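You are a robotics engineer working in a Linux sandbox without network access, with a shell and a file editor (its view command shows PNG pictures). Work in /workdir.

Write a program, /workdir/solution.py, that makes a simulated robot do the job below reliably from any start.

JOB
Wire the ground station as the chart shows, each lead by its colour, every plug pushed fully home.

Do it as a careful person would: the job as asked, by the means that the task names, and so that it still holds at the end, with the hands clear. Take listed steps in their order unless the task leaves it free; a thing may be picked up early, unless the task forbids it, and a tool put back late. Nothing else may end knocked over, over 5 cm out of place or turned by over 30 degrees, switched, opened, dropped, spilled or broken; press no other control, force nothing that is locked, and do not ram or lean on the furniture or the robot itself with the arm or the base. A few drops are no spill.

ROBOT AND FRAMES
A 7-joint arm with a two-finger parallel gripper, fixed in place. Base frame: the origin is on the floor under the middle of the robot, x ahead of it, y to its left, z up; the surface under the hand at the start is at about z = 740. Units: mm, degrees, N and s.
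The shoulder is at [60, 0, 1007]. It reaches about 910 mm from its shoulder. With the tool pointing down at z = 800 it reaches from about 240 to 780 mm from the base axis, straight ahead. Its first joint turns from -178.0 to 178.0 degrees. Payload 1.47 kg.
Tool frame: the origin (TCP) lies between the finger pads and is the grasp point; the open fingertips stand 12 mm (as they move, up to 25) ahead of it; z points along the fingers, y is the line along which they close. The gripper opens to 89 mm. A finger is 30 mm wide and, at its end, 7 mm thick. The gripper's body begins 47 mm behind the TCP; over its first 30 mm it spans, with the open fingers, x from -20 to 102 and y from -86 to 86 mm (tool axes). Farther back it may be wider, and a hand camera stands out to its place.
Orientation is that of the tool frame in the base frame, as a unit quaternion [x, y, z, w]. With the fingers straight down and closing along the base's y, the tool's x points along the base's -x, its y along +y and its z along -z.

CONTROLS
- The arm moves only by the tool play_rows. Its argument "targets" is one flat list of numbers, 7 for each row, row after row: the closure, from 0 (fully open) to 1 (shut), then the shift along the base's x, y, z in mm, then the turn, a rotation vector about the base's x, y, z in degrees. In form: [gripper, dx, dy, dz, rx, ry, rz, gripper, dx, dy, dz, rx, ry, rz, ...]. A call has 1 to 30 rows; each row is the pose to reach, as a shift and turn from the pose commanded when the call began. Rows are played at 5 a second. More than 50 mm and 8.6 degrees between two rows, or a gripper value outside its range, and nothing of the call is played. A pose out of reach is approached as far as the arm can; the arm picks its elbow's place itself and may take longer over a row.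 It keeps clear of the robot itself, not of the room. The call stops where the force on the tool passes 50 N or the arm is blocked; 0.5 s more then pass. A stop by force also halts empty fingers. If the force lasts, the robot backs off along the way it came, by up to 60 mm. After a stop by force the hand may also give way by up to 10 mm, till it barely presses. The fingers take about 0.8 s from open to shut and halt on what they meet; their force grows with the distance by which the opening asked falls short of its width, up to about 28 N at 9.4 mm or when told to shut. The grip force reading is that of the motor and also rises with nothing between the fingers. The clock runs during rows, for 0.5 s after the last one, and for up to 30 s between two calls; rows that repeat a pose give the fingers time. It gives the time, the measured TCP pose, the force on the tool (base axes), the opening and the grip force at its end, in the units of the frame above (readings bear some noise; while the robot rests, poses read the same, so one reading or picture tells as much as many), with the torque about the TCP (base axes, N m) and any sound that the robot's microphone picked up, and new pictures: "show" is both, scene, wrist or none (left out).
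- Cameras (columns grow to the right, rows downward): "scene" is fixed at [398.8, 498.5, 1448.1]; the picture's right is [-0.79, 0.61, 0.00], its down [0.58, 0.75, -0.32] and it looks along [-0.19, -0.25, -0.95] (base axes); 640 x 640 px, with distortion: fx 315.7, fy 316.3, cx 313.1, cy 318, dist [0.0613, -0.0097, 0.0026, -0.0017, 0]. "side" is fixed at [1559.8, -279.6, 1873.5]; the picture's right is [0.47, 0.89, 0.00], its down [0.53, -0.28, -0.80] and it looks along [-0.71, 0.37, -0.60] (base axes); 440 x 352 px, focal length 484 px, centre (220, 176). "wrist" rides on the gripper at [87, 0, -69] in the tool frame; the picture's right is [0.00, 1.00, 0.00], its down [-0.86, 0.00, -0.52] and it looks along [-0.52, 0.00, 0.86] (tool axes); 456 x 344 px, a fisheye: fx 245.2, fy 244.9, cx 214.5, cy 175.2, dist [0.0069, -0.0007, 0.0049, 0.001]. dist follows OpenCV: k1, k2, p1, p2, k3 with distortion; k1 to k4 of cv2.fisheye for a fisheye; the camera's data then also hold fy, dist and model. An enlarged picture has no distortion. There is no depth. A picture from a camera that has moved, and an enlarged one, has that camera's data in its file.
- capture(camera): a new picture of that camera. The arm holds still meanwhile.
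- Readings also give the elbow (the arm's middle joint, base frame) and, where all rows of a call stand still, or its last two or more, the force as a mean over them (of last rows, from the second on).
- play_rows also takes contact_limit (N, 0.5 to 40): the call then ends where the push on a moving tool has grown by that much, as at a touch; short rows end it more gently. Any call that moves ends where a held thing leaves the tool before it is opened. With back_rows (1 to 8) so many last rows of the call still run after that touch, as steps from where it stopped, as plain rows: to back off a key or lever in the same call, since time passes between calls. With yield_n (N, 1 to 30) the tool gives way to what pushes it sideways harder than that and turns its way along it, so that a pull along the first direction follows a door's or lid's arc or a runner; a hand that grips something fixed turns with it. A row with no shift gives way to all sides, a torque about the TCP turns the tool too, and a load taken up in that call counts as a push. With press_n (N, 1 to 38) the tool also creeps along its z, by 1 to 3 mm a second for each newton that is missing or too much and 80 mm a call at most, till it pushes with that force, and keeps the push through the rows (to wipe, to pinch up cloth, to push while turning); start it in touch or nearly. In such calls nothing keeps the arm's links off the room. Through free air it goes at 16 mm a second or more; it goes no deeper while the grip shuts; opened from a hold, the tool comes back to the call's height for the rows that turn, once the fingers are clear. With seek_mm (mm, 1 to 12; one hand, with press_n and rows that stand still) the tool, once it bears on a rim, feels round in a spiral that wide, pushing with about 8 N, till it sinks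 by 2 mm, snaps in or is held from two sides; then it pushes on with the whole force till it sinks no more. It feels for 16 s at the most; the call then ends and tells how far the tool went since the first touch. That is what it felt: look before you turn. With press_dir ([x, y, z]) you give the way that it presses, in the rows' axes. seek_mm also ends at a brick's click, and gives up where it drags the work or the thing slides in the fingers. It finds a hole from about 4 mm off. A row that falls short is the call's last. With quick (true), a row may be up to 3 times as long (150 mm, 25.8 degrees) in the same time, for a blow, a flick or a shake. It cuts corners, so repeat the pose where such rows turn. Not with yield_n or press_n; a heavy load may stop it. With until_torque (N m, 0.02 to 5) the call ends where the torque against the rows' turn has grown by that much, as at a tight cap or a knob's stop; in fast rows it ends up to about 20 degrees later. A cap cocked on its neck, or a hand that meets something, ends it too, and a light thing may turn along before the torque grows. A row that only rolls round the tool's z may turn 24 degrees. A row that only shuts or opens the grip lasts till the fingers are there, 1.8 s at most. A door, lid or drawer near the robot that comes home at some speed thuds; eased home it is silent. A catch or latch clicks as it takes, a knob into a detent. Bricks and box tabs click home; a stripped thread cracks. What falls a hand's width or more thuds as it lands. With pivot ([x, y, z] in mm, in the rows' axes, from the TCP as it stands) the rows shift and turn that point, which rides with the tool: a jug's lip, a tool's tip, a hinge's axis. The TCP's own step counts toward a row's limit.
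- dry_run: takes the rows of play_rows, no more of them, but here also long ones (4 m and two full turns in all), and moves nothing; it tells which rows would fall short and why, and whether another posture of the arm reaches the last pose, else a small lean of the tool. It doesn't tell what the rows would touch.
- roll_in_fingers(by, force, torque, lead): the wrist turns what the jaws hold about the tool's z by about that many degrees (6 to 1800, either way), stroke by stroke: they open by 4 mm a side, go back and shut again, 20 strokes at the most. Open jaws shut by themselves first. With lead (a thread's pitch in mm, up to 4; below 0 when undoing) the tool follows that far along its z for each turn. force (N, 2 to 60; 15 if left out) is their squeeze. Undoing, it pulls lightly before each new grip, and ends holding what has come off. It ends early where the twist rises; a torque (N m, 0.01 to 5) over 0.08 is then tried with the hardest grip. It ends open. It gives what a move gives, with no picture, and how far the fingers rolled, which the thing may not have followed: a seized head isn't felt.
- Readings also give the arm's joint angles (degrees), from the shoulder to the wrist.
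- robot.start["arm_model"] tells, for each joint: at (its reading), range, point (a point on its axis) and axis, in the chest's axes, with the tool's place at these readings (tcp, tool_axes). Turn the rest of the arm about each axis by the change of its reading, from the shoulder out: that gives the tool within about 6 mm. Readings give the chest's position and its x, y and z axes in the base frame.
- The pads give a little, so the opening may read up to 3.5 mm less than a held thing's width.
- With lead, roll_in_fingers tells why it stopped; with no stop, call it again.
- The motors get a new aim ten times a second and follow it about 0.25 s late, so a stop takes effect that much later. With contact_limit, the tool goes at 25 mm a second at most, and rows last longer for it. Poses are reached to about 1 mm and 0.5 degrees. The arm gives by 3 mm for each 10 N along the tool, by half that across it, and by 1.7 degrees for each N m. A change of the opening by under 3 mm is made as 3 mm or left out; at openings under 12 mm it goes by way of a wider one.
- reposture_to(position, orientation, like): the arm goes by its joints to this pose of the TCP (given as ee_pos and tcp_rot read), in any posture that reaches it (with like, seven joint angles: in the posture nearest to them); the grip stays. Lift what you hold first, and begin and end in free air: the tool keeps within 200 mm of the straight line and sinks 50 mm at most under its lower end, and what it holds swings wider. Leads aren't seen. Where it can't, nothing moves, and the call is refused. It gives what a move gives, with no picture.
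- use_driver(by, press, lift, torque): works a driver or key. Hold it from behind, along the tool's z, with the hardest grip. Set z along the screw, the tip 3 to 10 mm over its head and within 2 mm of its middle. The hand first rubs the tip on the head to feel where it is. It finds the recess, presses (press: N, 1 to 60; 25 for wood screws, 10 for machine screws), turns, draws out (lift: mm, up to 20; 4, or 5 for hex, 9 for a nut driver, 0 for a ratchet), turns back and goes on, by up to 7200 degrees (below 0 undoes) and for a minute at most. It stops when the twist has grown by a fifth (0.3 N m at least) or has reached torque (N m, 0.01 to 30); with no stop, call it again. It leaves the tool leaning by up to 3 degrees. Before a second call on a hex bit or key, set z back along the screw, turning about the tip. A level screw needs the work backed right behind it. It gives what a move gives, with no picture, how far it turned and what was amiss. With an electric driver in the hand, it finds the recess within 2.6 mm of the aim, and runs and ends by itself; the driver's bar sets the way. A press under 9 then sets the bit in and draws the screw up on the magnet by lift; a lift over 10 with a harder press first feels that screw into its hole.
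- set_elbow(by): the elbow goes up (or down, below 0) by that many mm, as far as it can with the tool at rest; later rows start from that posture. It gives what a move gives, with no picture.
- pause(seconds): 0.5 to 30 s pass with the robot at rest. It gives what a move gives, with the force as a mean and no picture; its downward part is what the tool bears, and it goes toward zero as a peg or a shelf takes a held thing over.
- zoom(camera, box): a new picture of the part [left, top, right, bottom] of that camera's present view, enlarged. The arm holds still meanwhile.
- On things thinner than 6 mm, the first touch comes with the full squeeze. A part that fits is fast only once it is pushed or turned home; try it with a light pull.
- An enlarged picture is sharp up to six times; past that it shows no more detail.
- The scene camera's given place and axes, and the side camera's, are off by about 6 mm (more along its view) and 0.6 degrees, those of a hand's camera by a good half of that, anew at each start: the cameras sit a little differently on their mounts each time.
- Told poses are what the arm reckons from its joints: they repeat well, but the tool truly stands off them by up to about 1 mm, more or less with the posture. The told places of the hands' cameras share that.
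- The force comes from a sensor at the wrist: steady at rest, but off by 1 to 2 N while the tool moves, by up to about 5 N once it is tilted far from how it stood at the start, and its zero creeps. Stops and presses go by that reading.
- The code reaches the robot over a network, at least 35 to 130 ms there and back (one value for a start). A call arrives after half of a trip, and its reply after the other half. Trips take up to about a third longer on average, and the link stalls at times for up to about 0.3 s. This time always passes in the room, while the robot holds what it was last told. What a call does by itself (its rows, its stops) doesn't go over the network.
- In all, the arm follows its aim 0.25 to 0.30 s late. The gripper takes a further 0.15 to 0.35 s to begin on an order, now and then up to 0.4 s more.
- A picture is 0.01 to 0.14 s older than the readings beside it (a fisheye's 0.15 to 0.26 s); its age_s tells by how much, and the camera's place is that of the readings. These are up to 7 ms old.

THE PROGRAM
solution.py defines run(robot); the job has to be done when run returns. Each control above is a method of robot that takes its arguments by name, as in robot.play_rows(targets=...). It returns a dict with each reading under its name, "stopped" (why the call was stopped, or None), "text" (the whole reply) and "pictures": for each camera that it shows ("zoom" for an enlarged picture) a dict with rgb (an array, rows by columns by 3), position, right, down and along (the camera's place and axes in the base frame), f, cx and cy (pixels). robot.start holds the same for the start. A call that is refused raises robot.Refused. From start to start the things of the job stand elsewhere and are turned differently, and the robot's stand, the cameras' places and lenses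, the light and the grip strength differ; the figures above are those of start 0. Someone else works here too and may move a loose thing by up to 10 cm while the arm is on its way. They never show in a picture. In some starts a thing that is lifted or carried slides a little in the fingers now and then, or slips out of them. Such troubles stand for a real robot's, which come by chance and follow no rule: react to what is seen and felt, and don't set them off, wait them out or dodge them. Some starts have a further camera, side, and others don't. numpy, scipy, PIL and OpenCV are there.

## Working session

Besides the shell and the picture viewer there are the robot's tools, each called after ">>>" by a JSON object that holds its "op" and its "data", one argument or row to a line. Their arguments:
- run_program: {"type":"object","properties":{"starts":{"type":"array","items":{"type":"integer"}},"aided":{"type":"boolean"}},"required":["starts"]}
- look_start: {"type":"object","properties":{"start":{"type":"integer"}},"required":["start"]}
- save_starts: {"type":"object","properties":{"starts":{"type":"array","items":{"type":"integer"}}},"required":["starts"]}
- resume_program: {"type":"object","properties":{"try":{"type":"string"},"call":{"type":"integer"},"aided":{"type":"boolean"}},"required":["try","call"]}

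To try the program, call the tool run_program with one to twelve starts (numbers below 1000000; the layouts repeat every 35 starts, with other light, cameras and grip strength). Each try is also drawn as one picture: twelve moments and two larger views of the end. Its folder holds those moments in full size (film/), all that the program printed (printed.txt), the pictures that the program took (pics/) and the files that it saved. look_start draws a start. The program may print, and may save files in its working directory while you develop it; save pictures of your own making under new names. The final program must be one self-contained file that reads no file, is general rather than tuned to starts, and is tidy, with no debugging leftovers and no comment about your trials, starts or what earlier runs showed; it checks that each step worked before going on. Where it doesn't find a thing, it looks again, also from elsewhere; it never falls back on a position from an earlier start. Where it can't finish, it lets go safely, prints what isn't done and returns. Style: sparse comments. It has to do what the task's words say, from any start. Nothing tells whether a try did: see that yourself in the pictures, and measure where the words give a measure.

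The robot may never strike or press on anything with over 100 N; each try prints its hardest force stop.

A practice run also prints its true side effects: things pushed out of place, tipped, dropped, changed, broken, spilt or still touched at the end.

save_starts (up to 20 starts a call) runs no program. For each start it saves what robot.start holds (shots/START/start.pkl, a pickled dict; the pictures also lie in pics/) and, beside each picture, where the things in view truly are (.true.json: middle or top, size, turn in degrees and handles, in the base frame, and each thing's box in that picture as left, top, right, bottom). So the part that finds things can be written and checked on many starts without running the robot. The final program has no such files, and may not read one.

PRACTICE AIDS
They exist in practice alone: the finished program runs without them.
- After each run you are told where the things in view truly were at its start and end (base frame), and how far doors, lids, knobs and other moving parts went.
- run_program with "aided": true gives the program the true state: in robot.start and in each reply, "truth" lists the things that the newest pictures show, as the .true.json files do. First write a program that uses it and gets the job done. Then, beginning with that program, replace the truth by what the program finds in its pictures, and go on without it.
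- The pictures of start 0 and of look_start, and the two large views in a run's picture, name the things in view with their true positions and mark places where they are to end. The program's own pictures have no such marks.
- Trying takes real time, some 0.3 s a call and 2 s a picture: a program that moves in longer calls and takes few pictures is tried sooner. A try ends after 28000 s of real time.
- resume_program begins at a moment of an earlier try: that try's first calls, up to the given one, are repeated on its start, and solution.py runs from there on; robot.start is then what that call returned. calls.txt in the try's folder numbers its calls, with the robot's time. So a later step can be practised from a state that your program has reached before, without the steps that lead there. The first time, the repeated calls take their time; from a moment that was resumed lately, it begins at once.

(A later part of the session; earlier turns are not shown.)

>>> {"op": "run_program", "data": {
  "starts": [405,406,407,408,409,410,411,412,413,414,415,416]
}}

```text
start 405: the program ran to its end; ended at 947 s after 608 calls; force stops 0; side effects: none; picture: runs/086_start405/film.png
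truly, at the start (base frame, mm): red lead middle [314.0, 292.0, 743.0]; red plug middle [72.0, 306.0, 746.0], turned 87.0 degrees; red plug middle [557.0, 278.0, 746.0], turned -93.0 degrees; yellow lead middle [487.0, 343.0, 743.0]; yellow plug middle [242.0, 333.0, 746.0], turned 92.0 degrees; yellow plug middle [732.0, 353.0, 746.0], turned -88.0 degrees; blue lead middle [302.0, 361.0, 743.0]; blue plug middle [60.0, 356.0, 746.0], turned 91.0 degrees; blue plug middle [545.0, 366.0, 746.0], turned -89.0 degrees; orange lead middle [425.0, 428.0, 743.0]; orange plug middle [188.0, 443.0, 746.0], turned 100.0 degrees; orange plug middle [662.0, 404.0, 746.0], turned -81.0 degrees; purple lead middle [339.0, 409.0, 744.0]; purple plug middle [96.0, 394.0, 746.0], turned 95.0 degrees; purple plug middle [582.0, 437.0, 746.0], turned -87.0 degrees
truly, at the end (base frame, mm): red lead middle [203.0, 368.0, 756.0]; red plug middle [80.0, 475.0, 780.0], turned 0.0 degrees; red plug middle [260.0, 475.0, 780.0], turned 1.0 degrees; yellow lead middle [263.0, 364.0, 757.0]; yellow plug middle [130.0, 477.0, 780.0], turned 0.0 degrees; yellow plug middle [384.0, 477.0, 780.0], turned 0.0 degrees; blue lead middle [296.0, 367.0, 756.0]; blue plug middle [212.0, 475.0, 780.0], turned 0.0 degrees; blue plug middle [432.0, 475.0, 780.0], turned 0.0 degrees; orange lead middle [424.0, 375.0, 755.0]; orange plug middle [308.0, 475.0, 780.0], turned 0.0 degrees; orange plug middle [562.0, 475.0, 780.0], turned 0.0 degrees; purple lead middle [475.0, 394.0, 763.0]; purple plug middle [480.0, 477.0, 780.0], turned 0.0 degrees; purple plug middle [612.0, 477.0, 780.0], turned 0.0 degrees
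All leads are plugged in as the chart shows.

start 406: the program ran to its end; ended at 908 s after 591 calls; force stops 0; side effects: none; picture: runs/086_start406/film.png
truly, at the start (base frame, mm): red lead middle [79.0, 333.0, 743.0]; red plug middle [-163.0, 352.0, 746.0], turned 84.0 degrees; red plug middle [320.0, 345.0, 746.0], turned -78.0 degrees; yellow lead middle [341.0, 303.0, 743.0]; yellow plug middle [98.0, 273.0, 746.0], turned 97.0 degrees; yellow plug middle [584.0, 333.0, 746.0], turned -83.0 degrees; blue lead middle [121.0, 430.0, 743.0]; blue plug middle [-122.0, 426.0, 746.0], turned 91.0 degrees; blue plug middle [364.0, 434.0, 746.0], turned -89.0 degrees; orange lead middle [231.0, 445.0, 743.0]; orange plug middle [-12.0, 444.0, 746.0], turned 90.0 degrees; orange plug middle [473.0, 446.0, 746.0], turned -90.0 degrees; purple lead middle [246.0, 395.0, 743.0]; purple plug middle [1.0, 394.0, 746.0], turned 90.0 degrees; purple plug middle [491.0, 396.0, 746.0], turned -90.0 degrees
truly, at the end (base frame, mm): red lead middle [67.0, 353.0, 758.0]; red plug middle [-20.0, 475.0, 780.0], turned 0.0 degrees; red plug middle [160.0, 475.0, 780.0], turned 0.0 degrees; yellow lead middle [158.0, 362.0, 758.0]; yellow plug middle [30.0, 477.0, 780.0], turned 0.0 degrees; yellow plug middle [284.0, 477.0, 780.0], turned 0.0 degrees; blue lead middle [235.0, 360.0, 756.0]; blue plug middle [112.0, 475.0, 779.0], turned 0.0 degrees; blue plug middle [332.0, 475.0, 780.0], turned 1.0 degrees; orange lead middle [355.0, 368.0, 764.0]; orange plug middle [208.0, 475.0, 780.0], turned 0.0 degrees; orange plug middle [462.0, 475.0, 780.0], turned 0.0 degrees; purple lead middle [407.0, 365.0, 758.0]; purple plug middle [380.0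, 477.0, 780.0], turned -1.0 degrees; purple plug middle [512.0, 477.0, 780.0], turned 0.0 degrees
All leads are plugged in as the chart shows.

start 407: the program ran to its end; ended at 923 s after 598 calls; force stops 0; side effects: none; picture: runs/086_start407/film.png
truly, at the start (base frame, mm): red lead middle [153.0, 468.0, 744.0]; red plug middle [-81.0, 410.0, 746.0], turned 100.0 degrees; red plug middle [389.0, 499.0, 746.0], turned -100.0 degrees; yellow lead middle [400.0, 378.0, 743.0]; yellow plug middle [156.0, 358.0, 746.0], turned 95.0 degrees; yellow plug middle [644.0, 399.0, 746.0], turned -85.0 degrees; blue lead middle [184.0, 453.0, 745.0]; blue plug middle [-55.0, 491.0, 746.0], turned 89.0 degrees; blue plug middle [421.0, 403.0, 746.0], turned -99.0 degrees; orange lead middle [303.0, 446.0, 743.0]; orange plug middle [68.0, 501.0, 746.0], turned 80.0 degrees; orange plug middle [542.0, 411.0, 746.0], turned -90.0 degrees; purple lead middle [249.0, 449.0, 748.0]; purple plug middle [17.0, 414.0, 746.0], turned 77.0 degrees; purple plug middle [481.0, 467.0, 748.0], turned -109.0 degrees
truly, at the end (base frame, mm): red lead middle [160.0, 420.0, 758.0]; red plug middle [30.0, 525.0, 780.0], turned 1.0 degrees; red plug middle [210.0, 525.0, 780.0], turned 1.0 degrees; yellow lead middle [212.0, 412.0, 759.0]; yellow plug middle [80.0, 527.0, 780.0], turned 0.0 degrees; yellow plug middle [334.0, 527.0, 780.0], turned 0.0 degrees; blue lead middle [240.0, 419.0, 758.0]; blue plug middle [162.0, 525.0, 780.0], turned 0.0 degrees; blue plug middle [382.0, 524.0, 779.0], turned -1.0 degrees; orange lead middle [372.0, 418.0, 755.0]; orange plug middle [258.0, 525.0, 780.0], turned 0.0 degrees; orange plug middle [512.0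, 525.0, 780.0], turned -1.0 degrees; purple lead middle [442.0, 432.0, 758.0]; purple plug middle [430.0, 527.0, 780.0], turned 0.0 degrees; purple plug middle [562.0, 527.0, 780.0], turned 0.0 degrees
All leads are plugged in as the chart shows.

start 408: the program ran to its end; ended at 852 s after 544 calls; force stops 0; side effects: none; picture: runs/086_start408/film.png
truly, at the start (base frame, mm): red lead middle [163.0, 367.0, 743.0]; red plug middle [-76.0, 407.0, 746.0], turned 88.0 degrees; red plug middle [401.0, 324.0, 746.0], turned -100.0 degrees; yellow lead middle [318.0, 342.0, 744.0]; yellow plug middle [74.0, 323.0, 746.0], turned 95.0 degrees; yellow plug middle [562.0, 339.0, 746.0], turned -95.0 degrees; blue lead middle [141.0, 381.0, 743.0]; blue plug middle [-100.0, 354.0, 746.0], turned 93.0 degrees; blue plug middle [382.0, 389.0, 747.0], turned -97.0 degrees; orange lead middle [236.0, 380.0, 744.0]; orange plug middle [-3.0, 346.0, 746.0], turned 89.0 degrees; orange plug middle [474.0, 425.0, 746.0], turned -82.0 degrees; purple lead middle [220.0, 429.0, 743.0]; purple plug middle [-20.0, 383.0, 746.0], turned 106.0 degrees; purple plug middle [462.0, 459.0, 746.0], turned -81.0 degrees
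truly, at the end (base frame, mm): red lead middle [121.0, 403.0, 757.0]; red plug middle [30.0, 525.0, 780.0], turned 0.0 degrees; red plug middle [210.0, 525.0, 779.0], turned 0.0 degrees; yellow lead middle [208.0, 412.0, 759.0]; yellow plug middle [80.0, 527.0, 780.0], turned 0.0 degrees; yellow plug middle [334.0, 527.0, 780.0], turned 0.0 degrees; blue lead middle [263.0, 408.0, 757.0]; blue plug middle [162.0, 525.0, 780.0], turned 1.0 degrees; blue plug middle [382.0, 525.0, 779.0], turned 0.0 degrees; orange lead middle [379.0, 413.0, 757.0]; orange plug middle [258.0, 525.0, 780.0], turned 0.0 degrees; orange plug middle [512.0, 525.0, 780.0], turned 0.0 degrees; purple lead middle [483.0, 401.0, 758.0]; purple plug middle [430.0, 527.0, 780.0], turned 0.0 degrees; purple plug middle [562.0, 527.0, 780.0], turned 0.0 degrees
All leads are plugged in as the chart shows.

start 409: the program ran to its end; ended at 964 s after 630 calls; force stops 0; side effects: none; picture: runs/086_start409/film.png
truly, at the start (base frame, mm): red lead middle [293.0, -236.0, 744.0]; red plug middle [321.0, 3.0, 746.0], turned 0.0 degrees; red plug middle [237.0, -472.0, 746.0], turned 169.0 degrees; yellow lead middle [258.0, -393.0, 743.0]; yellow plug middle [267.0, -148.0, 748.0], turned -1.0 degrees; yellow plug middle [247.0, -638.0, 746.0], turned 178.0 degrees; blue lead middle [290.0, -269.0, 744.0]; blue plug middle [253.0, -32.0, 746.0], turned 2.0 degrees; blue plug middle [304.0, -507.0, 746.0], turned 173.0 degrees; orange lead middle [353.0, -466.0, 743.0]; orange plug middle [348.0, -224.0, 746.0], turned 1.0 degrees; orange plug middle [358.0, -709.0, 746.0], turned -179.0 degrees; purple lead middle [374.0, -308.0, 743.0]; purple plug middle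 [350.0, -64.0, 746.0], turned 6.0 degrees; purple plug middle [397.0, -552.0, 746.0], turned -175.0 degrees
truly, at the end (base frame, mm): red lead middle [307.0, -184.0, 758.0]; red plug middle [425.0, -80.0, 780.0], turned -90.0 degrees; red plug middle [425.0, -260.0, 780.0], turned -89.0 degrees; yellow lead middle [315.0, -271.0, 760.0]; yellow plug middle [427.0, -130.0, 780.0], turned -90.0 degrees; yellow plug middle [427.0, -384.0, 780.0], turned -90.0 degrees; blue lead middle [311.0, -303.0, 758.0]; blue plug middle [425.0, -212.0, 780.0], turned -90.0 degrees; blue plug middle [425.0, -432.0, 780.0], turned -90.0 degrees; orange lead middle [315.0, -443.0, 757.0]; orange plug middle [425.0, -308.0, 780.0], turned -90.0 degrees; orange plug middle [425.0, -562.0, 780.0], turned -90.0 degrees; purple lead middle [340.0, -487.0, 760.0]; purple plug middle [427.0, -480.0, 780.0], turned -91.0 degrees; purple plug middle [427.0, -612.0, 780.0], turned -90.0 degrees
All leads are plugged in as the chart shows.

start 410: the program ran to its end; ended at 1545 s after 899 calls; force stops 0; side effects: none; picture: runs/086_start410/film.png
truly, at the start (base frame, mm): red lead middle [304.0, -215.0, 743.0]; red plug middle [326.0, 26.0, 746.0], turned -10.0 degrees; red plug middle [285.0, -457.0, 746.0], turned 175.0 degrees; yellow lead middle [270.0, -458.0, 743.0]; yellow plug middle [282.0, -213.0, 746.0], turned -3.0 degrees; yellow plug middle [258.0, -702.0, 746.0], turned 177.0 degrees; blue lead middle [315.0, -308.0, 743.0]; blue plug middle [327.0, -65.0, 746.0], turned -5.0 degrees; blue plug middle [300.0, -550.0, 746.0], turned 174.0 degrees; orange lead middle [341.0, -406.0, 743.0]; orange plug middle [381.0, -166.0, 746.0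], turned -10.0 degrees; orange plug middle [296.0, -644.0, 746.0], turned 163.0 degrees; purple lead middle [404.0, -213.0, 743.0]; purple plug middle [418.0, 32.0, 746.0], turned -3.0 degrees; purple plug middle [390.0, -457.0, 746.0], turned 177.0 degrees
truly, at the end (base frame, mm): red lead middle [303.0, -166.0, 758.0]; red plug middle [425.0, -80.0, 780.0], turned -90.0 degrees; red plug middle [425.0, -260.0, 780.0], turned -89.0 degrees; yellow lead middle [319.0, -273.0, 757.0]; yellow plug middle [427.0, -130.0, 780.0], turned -90.0 degrees; yellow plug middle [427.0, -384.0, 780.0], turned -90.0 degrees; blue lead middle [330.0, -295.0, 759.0]; blue plug middle [425.0, -212.0, 780.0], turned -91.0 degrees; blue plug middle [425.0, -432.0, 780.0], turned -89.0 degrees; orange lead middle [317.0, -455.0, 757.0]; orange plug middle [425.0, -308.0, 780.0], turned -89.0 degrees; orange plug middle [425.0, -562.0, 780.0], turned -90.0 degrees; purple lead middle [335.0, -482.0, 770.0]; purple plug middle [427.0, -480.0, 780.0], turned -91.0 degrees; purple plug middle [427.0, -612.0, 780.0], turned -90.0 degrees
All leads are plugged in as the chart shows.

start 411: the program ran to its end; ended at 867 s after 581 calls; force stops 0; side effects: none; picture: runs/086_start411/film.png
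truly, at the start (base frame, mm): red lead middle [258.0, -232.0, 743.0]; red plug middle [289.0, 8.0, 746.0], turned -8.0 degrees; red plug middle [240.0, -474.0, 746.0], turned 174.0 degrees; yellow lead middle [279.0, -408.0, 743.0]; yellow plug middle [279.0, -163.0, 746.0], turned 0.0 degrees; yellow plug middle [280.0, -653.0, 746.0], turned -180.0 degrees; blue lead middle [337.0, -223.0, 743.0]; blue plug middle [359.0, 19.0, 746.0], turned -5.0 degrees; blue plug middle [314.0, -464.0, 746.0], turned 175.0 degrees; orange lead middle [370.0, -472.0, 743.0]; orange plug middle [384.0, -231.0, 746.0], turned -12.0 degrees; orange plug middle [388.0, -713.0, 746.0], turned -174.0 degrees; purple lead middle [397.0, -223.0, 743.0]; purple plug middle [405.0, 22.0, 746.0], turned -2.0 degrees; purple plug middle [390.0, -468.0, 746.0], turned 178.0 degrees
truly, at the end (base frame, mm): red lead middle [303.0, -170.0, 758.0]; red plug middle [425.0, -80.0, 780.0], turned -90.0 degrees; red plug middle [425.0, -260.0, 780.0], turned -90.0 degrees; yellow lead middle [316.0, -270.0, 757.0]; yellow plug middle [427.0, -130.0, 780.0], turned -90.0 degrees; yellow plug middle [427.0, -384.0, 780.0], turned -89.0 degrees; blue lead middle [307.0, -318.0, 758.0]; blue plug middle [425.0, -212.0, 780.0], turned -89.0 degrees; blue plug middle [425.0, -432.0, 780.0], turned -91.0 degrees; orange lead middle [315.0, -444.0, 756.0]; orange plug middle [425.0, -308.0, 780.0], turned -90.0 degrees; orange plug middle [425.0, -562.0, 780.0], turned -90.0 degrees; purple lead middle [335.0, -490.0, 759.0]; purple plug middle [427.0, -480.0, 780.0], turned -91.0 degrees; purple plug middle [427.0, -612.0, 780.0], turned -90.0 degrees
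All leads are plugged in as the chart shows.

start 412: the program ran to its end; ended at 1161 s after 705 calls; force stops 0; side effects: none; picture: runs/086_start412/film.png
truly, at the start (base frame, mm): red lead middle [175.0, 379.0, 743.0]; red plug middle [-68.0, 373.0, 746.0], turned 92.0 degrees; red plug middle [418.0, 385.0, 746.0], turned -89.0 degrees; yellow lead middle [324.0, 428.0, 743.0]; yellow plug middle [80.0, 408.0, 746.0], turned 95.0 degrees; yellow plug middle [568.0, 447.0, 746.0], turned -86.0 degrees; blue lead middle [316.0, 543.0, 743.0]; blue plug middle [73.0, 553.0, 746.0], turned 88.0 degrees; blue plug middle [558.0, 534.0, 746.0], turned -92.0 degrees; orange lead middle [228.0, 565.0, 743.0]; orange plug middle [-15.0, 567.0, 746.0], turned 90.0 degrees; orange plug middle [471.0, 563.0, 746.0], turned -90.0 degrees; purple lead middle [145.0, 533.0, 743.0]; purple plug middle [-99.0, 557.0, 746.0], turned 85.0 degrees; purple plug middle [389.0, 510.0, 746.0], turned -96.0 degrees
truly, at the end (base frame, mm): red lead middle [79.0, 455.0, 757.0]; red plug middle [-20.0, 575.0, 780.0], turned 0.0 degrees; red plug middle [160.0, 575.0, 780.0], turned 1.0 degrees; yellow lead middle [160.0, 462.0, 759.0]; yellow plug middle [30.0, 577.0, 780.0], turned 0.0 degrees; yellow plug middle [284.0, 577.0, 780.0], turned 0.0 degrees; blue lead middle [244.0, 469.0, 753.0]; blue plug middle [112.0, 575.0, 780.0], turned 0.0 degrees; blue plug middle [332.0, 575.0, 780.0], turned 0.0 degrees; orange lead middle [327.0, 467.0, 756.0]; orange plug middle [208.0, 575.0, 780.0], turned 0.0 degrees; orange plug middle [461.0, 575.0, 780.0], turned -1.0 degrees; purple lead middle [421.0, 464.0, 756.0]; purple plug middle [380.0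, 577.0, 780.0], turned 0.0 degrees; purple plug middle [512.0, 577.0, 780.0], turned 0.0 degrees
All leads are plugged in as the chart shows.

start 413: the program ran to its end; ended at 1113 s after 712 calls; force stops 0; side effects: none; picture: runs/086_start413/film.png
truly, at the start (base frame, mm): red lead middle [136.0, 324.0, 743.0]; red plug middle [-107.0, 320.0, 746.0], turned 92.0 degrees; red plug middle [378.0, 316.0, 746.0], turned -95.0 degrees; yellow lead middle [263.0, 342.0, 743.0]; yellow plug middle [19.0, 357.0, 746.0], turned 87.0 degrees; yellow plug middle [508.0, 327.0, 746.0], turned -94.0 degrees; blue lead middle [163.0, 389.0, 743.0]; blue plug middle [-80.0, 394.0, 746.0], turned 89.0 degrees; blue plug middle [406.0, 385.0, 746.0], turned -91.0 degrees; orange lead middle [320.0, 466.0, 743.0]; orange plug middle [79.0, 500.0, 746.0], turned 82.0 degrees; orange plug middle [560.0, 432.0, 746.0], turned -98.0 degrees; purple lead middle [130.0, 512.0, 743.0]; purple plug middle [-114.0, 533.0, 746.0], turned 85.0 degrees; purple plug middle [374.0, 491.0, 746.0], turned -95.0 degrees
truly, at the end (base frame, mm): red lead middle [84.0, 407.0, 756.0]; red plug middle [-20.0, 525.0, 780.0], turned 0.0 degrees; red plug middle [160.0, 525.0, 780.0], turned 0.0 degrees; yellow lead middle [180.0, 435.0, 775.0]; yellow plug middle [30.0, 527.0, 780.0], turned 0.0 degrees; yellow plug middle [284.0, 527.0, 780.0], turned 0.0 degrees; blue lead middle [220.0, 407.0, 757.0]; blue plug middle [112.0, 525.0, 779.0], turned 0.0 degrees; blue plug middle [332.0, 525.0, 780.0], turned 0.0 degrees; orange lead middle [303.0, 434.0, 759.0]; orange plug middle [207.0, 525.0, 780.0], turned -1.0 degrees; orange plug middle [462.0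, 525.0, 781.0], turned -89.0 degrees; purple lead middle [432.0, 405.0, 764.0]; purple plug middle [380.0, 527.0, 780.0], turned 0.0 degrees; purple plug middle [512.0, 527.0, 780.0], turned 0.0 degrees
All leads are plugged in as the chart shows.

start 414: the program ran to its end; ended at 975 s after 670 calls; force stops 0; side effects: none; picture: runs/086_start414/film.png
truly, at the start (base frame, mm): red lead middle [308.0, 297.0, 743.0]; red plug middle [66.0, 315.0, 746.0], turned 86.0 degrees; red plug middle [550.0, 279.0, 746.0], turned -94.0 degrees; yellow lead middle [542.0, 354.0, 743.0]; yellow plug middle [301.0, 311.0, 746.0], turned 100.0 degrees; yellow plug middle [782.0, 398.0, 746.0], turned -81.0 degrees; blue lead middle [278.0, 422.0, 743.0]; blue plug middle [36.0, 399.0, 746.0], turned 94.0 degrees; blue plug middle [519.0, 450.0, 746.0], turned -85.0 degrees; orange lead middle [430.0, 417.0, 744.0]; orange plug middle [194.0, 367.0, 746.0], turned 98.0 degrees; orange plug middle [669.0, 450.0, 746.0], turned -80.0 degrees; purple lead middle [401.0, 375.0, 744.0]; purple plug middle [161.0, 419.0, 747.0], turned 85.0 degrees; purple plug middle [643.0, 338.0, 747.0], turned -97.0 degrees
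truly, at the end (base frame, mm): red lead middle [218.0, 353.0, 758.0]; red plug middle [130.0, 475.0, 780.0], turned 0.0 degrees; red plug middle [310.0, 475.0, 780.0], turned 1.0 degrees; yellow lead middle [319.0, 366.0, 759.0]; yellow plug middle [180.0, 477.0, 780.0], turned 0.0 degrees; yellow plug middle [434.0, 477.0, 780.0], turned 0.0 degrees; blue lead middle [363.0, 359.0, 755.0]; blue plug middle [262.0, 475.0, 780.0], turned 0.0 degrees; blue plug middle [481.0, 475.0, 780.0], turned -1.0 degrees; orange lead middle [487.0, 365.0, 758.0]; orange plug middle [358.0, 475.0, 780.0], turned 0.0 degrees; orange plug middle [612.0, 475.0, 780.0], turned 0.0 degrees; purple lead middle [580.0, 355.0, 758.0]; purple plug middle [530.0, 477.0, 780.0], turned -1.0 degrees; purple plug middle [662.0, 477.0, 780.0], turned 0.0 degrees
All leads are plugged in as the chart shows.

start 415: the program ran to its end; ended at 1040 s after 709 calls; force stops 0; side effects: none; picture: runs/086_start415/film.png
truly, at the start (base frame, mm): red lead middle [245.0, 346.0, 743.0]; red plug middle [3.0, 355.0, 746.0], turned 88.0 degrees; red plug middle [488.0, 346.0, 746.0], turned -87.0 degrees; yellow lead middle [347.0, 326.0, 743.0]; yellow plug middle [102.0, 321.0, 746.0], turned 91.0 degrees; yellow plug middle [591.0, 332.0, 746.0], turned -88.0 degrees; blue lead middle [247.0, 393.0, 743.0]; blue plug middle [4.0, 386.0, 746.0], turned 92.0 degrees; blue plug middle [490.0, 400.0, 746.0], turned -88.0 degrees; orange lead middle [349.0, 474.0, 743.0]; orange plug middle [106.0, 478.0, 746.0], turned 89.0 degrees; orange plug middle [592.0, 471.0, 746.0], turned -89.0 degrees; purple lead middle [249.0, 486.0, 743.0]; purple plug middle [4.0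, 492.0, 746.0], turned 89.0 degrees; purple plug middle [494.0, 480.0, 746.0], turned -91.0 degrees
truly, at the end (base frame, mm): red lead middle [121.0, 404.0, 757.0]; red plug middle [30.0, 525.0, 780.0], turned 0.0 degrees; red plug middle [210.0, 525.0, 780.0], turned 0.0 degrees; yellow lead middle [220.0, 416.0, 758.0]; yellow plug middle [80.0, 527.0, 780.0], turned 0.0 degrees; yellow plug middle [334.0, 527.0, 780.0], turned 1.0 degrees; blue lead middle [263.0, 409.0, 757.0]; blue plug middle [162.0, 525.0, 780.0], turned 0.0 degrees; blue plug middle [382.0, 525.0, 780.0], turned 0.0 degrees; orange lead middle [389.0, 412.0, 758.0]; orange plug middle [258.0, 525.0, 780.0], turned 0.0 degrees; orange plug middle [512.0, 525.0, 780.0], turned 0.0 degrees; purple lead middle [438.0, 436.0, 760.0]; purple plug middle [430.0, 527.0, 780.0], turned -1.0 degrees; purple plug middle [562.0, 527.0, 780.0], turned 0.0 degrees
All leads are plugged in as the chart shows.

start 416: the program ran to its end; ended at 986 s after 640 calls; force stops 0; side effects: none; picture: runs/086_start416/film.png
truly, at the start (base frame, mm): red lead middle [293.0, -265.0, 743.0]; red plug middle [266.0, -24.0, 746.0], turned 6.0 degrees; red plug middle [316.0, -507.0, 746.0], turned -174.0 degrees; yellow lead middle [259.0, -480.0, 743.0]; yellow plug middle [281.0, -236.0, 747.0], turned -10.0 degrees; yellow plug middle [249.0, -725.0, 746.0], turned 177.0 degrees; blue lead middle [276.0, -369.0, 743.0]; blue plug middle [257.0, -127.0, 746.0], turned 4.0 degrees; blue plug middle [294.0, -611.0, 746.0], turned -176.0 degrees; orange lead middle [411.0, -508.0, 743.0]; orange plug middle [408.0, -265.0, 746.0], turned 0.0 degrees; orange plug middle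 [415.0, -751.0, 746.0], turned -179.0 degrees; purple lead middle [397.0, -321.0, 743.0]; purple plug middle [405.0, -76.0, 746.0], turned -2.0 degrees; purple plug middle [391.0, -566.0, 746.0], turned 178.0 degrees
truly, at the end (base frame, mm): red lead middle [313.0, -249.0, 757.0]; red plug middle [425.0, -130.0, 780.0], turned -90.0 degrees; red plug middle [425.0, -310.0, 780.0], turned -89.0 degrees; yellow lead middle [315.0, -318.0, 757.0]; yellow plug middle [427.0, -180.0, 780.0], turned -90.0 degrees; yellow plug middle [427.0, -434.0, 780.0], turned -90.0 degrees; blue lead middle [307.0, -373.0, 759.0]; blue plug middle [425.0, -262.0, 780.0], turned -90.0 degrees; blue plug middle [425.0, -482.0, 780.0], turned -90.0 degrees; orange lead middle [322.0, -460.0, 757.0]; orange plug middle [424.0, -358.0, 780.0], turned -90.0 degrees; orange plug middle [425.0, -612.0, 780.0], turned -90.0 degrees; purple lead middle [338.0, -537.0, 763.0]; purple plug middle [427.0, -530.0, 780.0], turned -90.0 degrees; purple plug middle [427.0, -662.0, 780.0], turned -90.0 degrees
All leads are plugged in as the chart shows.
```

View /workdir/runs/086_start413/film.png

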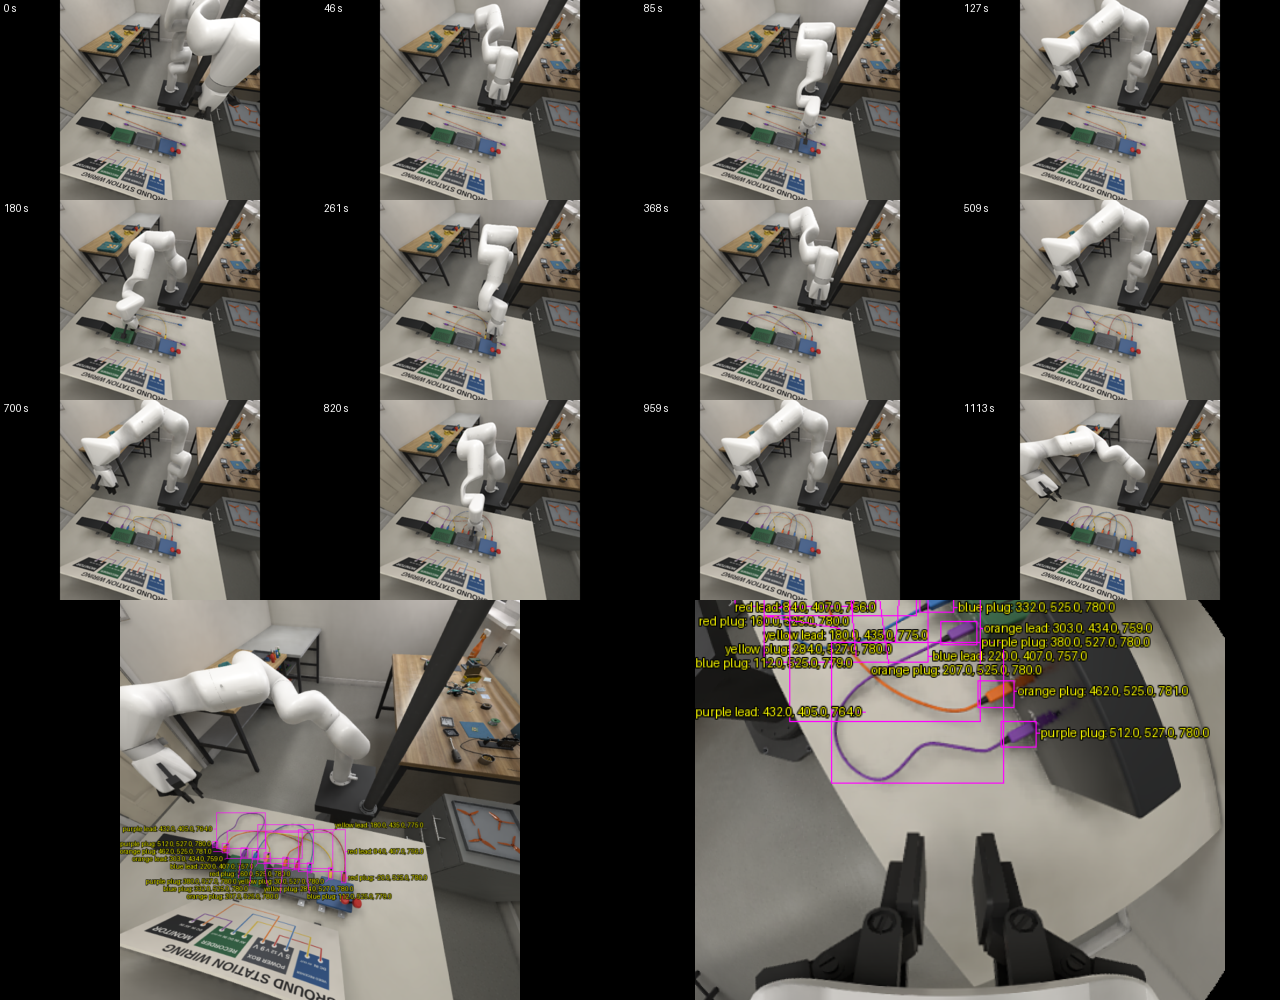

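```bash
cd /workdir && md5sum solution.py && grep -n "trace\|keep(" solution.py; grep -n "open(\|pickle\|truth\|print(" solution.py; grep -n "#" solution.py | cut -c1-170; ls runs/086_start413/pics | tail -8; ls runs/086_start413/film | tail -5
```

```text
0015a8a33639cf05c9cc77ceafb32e4b  solution.py
1123:def trace_cable(overview, colour, start):
1152:    return np.vstack([neck[:-1], trace_cable(plug.view, plug.colour, neck[-1])[:70]])
1409:            cable = trace_cable(self.overview, colour, self.anchor(colour))
1857:        print(f"Nothing is wired: {trouble}.")
1860:        print("All leads are plugged in as the chart shows.")
1863:        print("Not done:", ", ".join(missing) or "the last check of the plugs")
24:# Sockets in the order in which the chart draws them: device, label, place along the front.
473:YIELD, TURN_YIELD = 0.35, 8.0  # mm for each N, degrees for each N m
1182:    # A plug at the table's edge only slides along it unless its cable is taken close by.
1748:        # A pin that has jammed may slide on now that the load is off.
1755:        # Where a plug snapped home tells how deep the sockets truly lie.
762_zoom.json
762_zoom.png
763_zoom.json
763_zoom.png
766_zoom.json
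766_zoom.png
767_zoom.json
767_zoom.png
07_509s.png
08_700s.png
09_820s.png
10_959s.png
11_1113s.png
```

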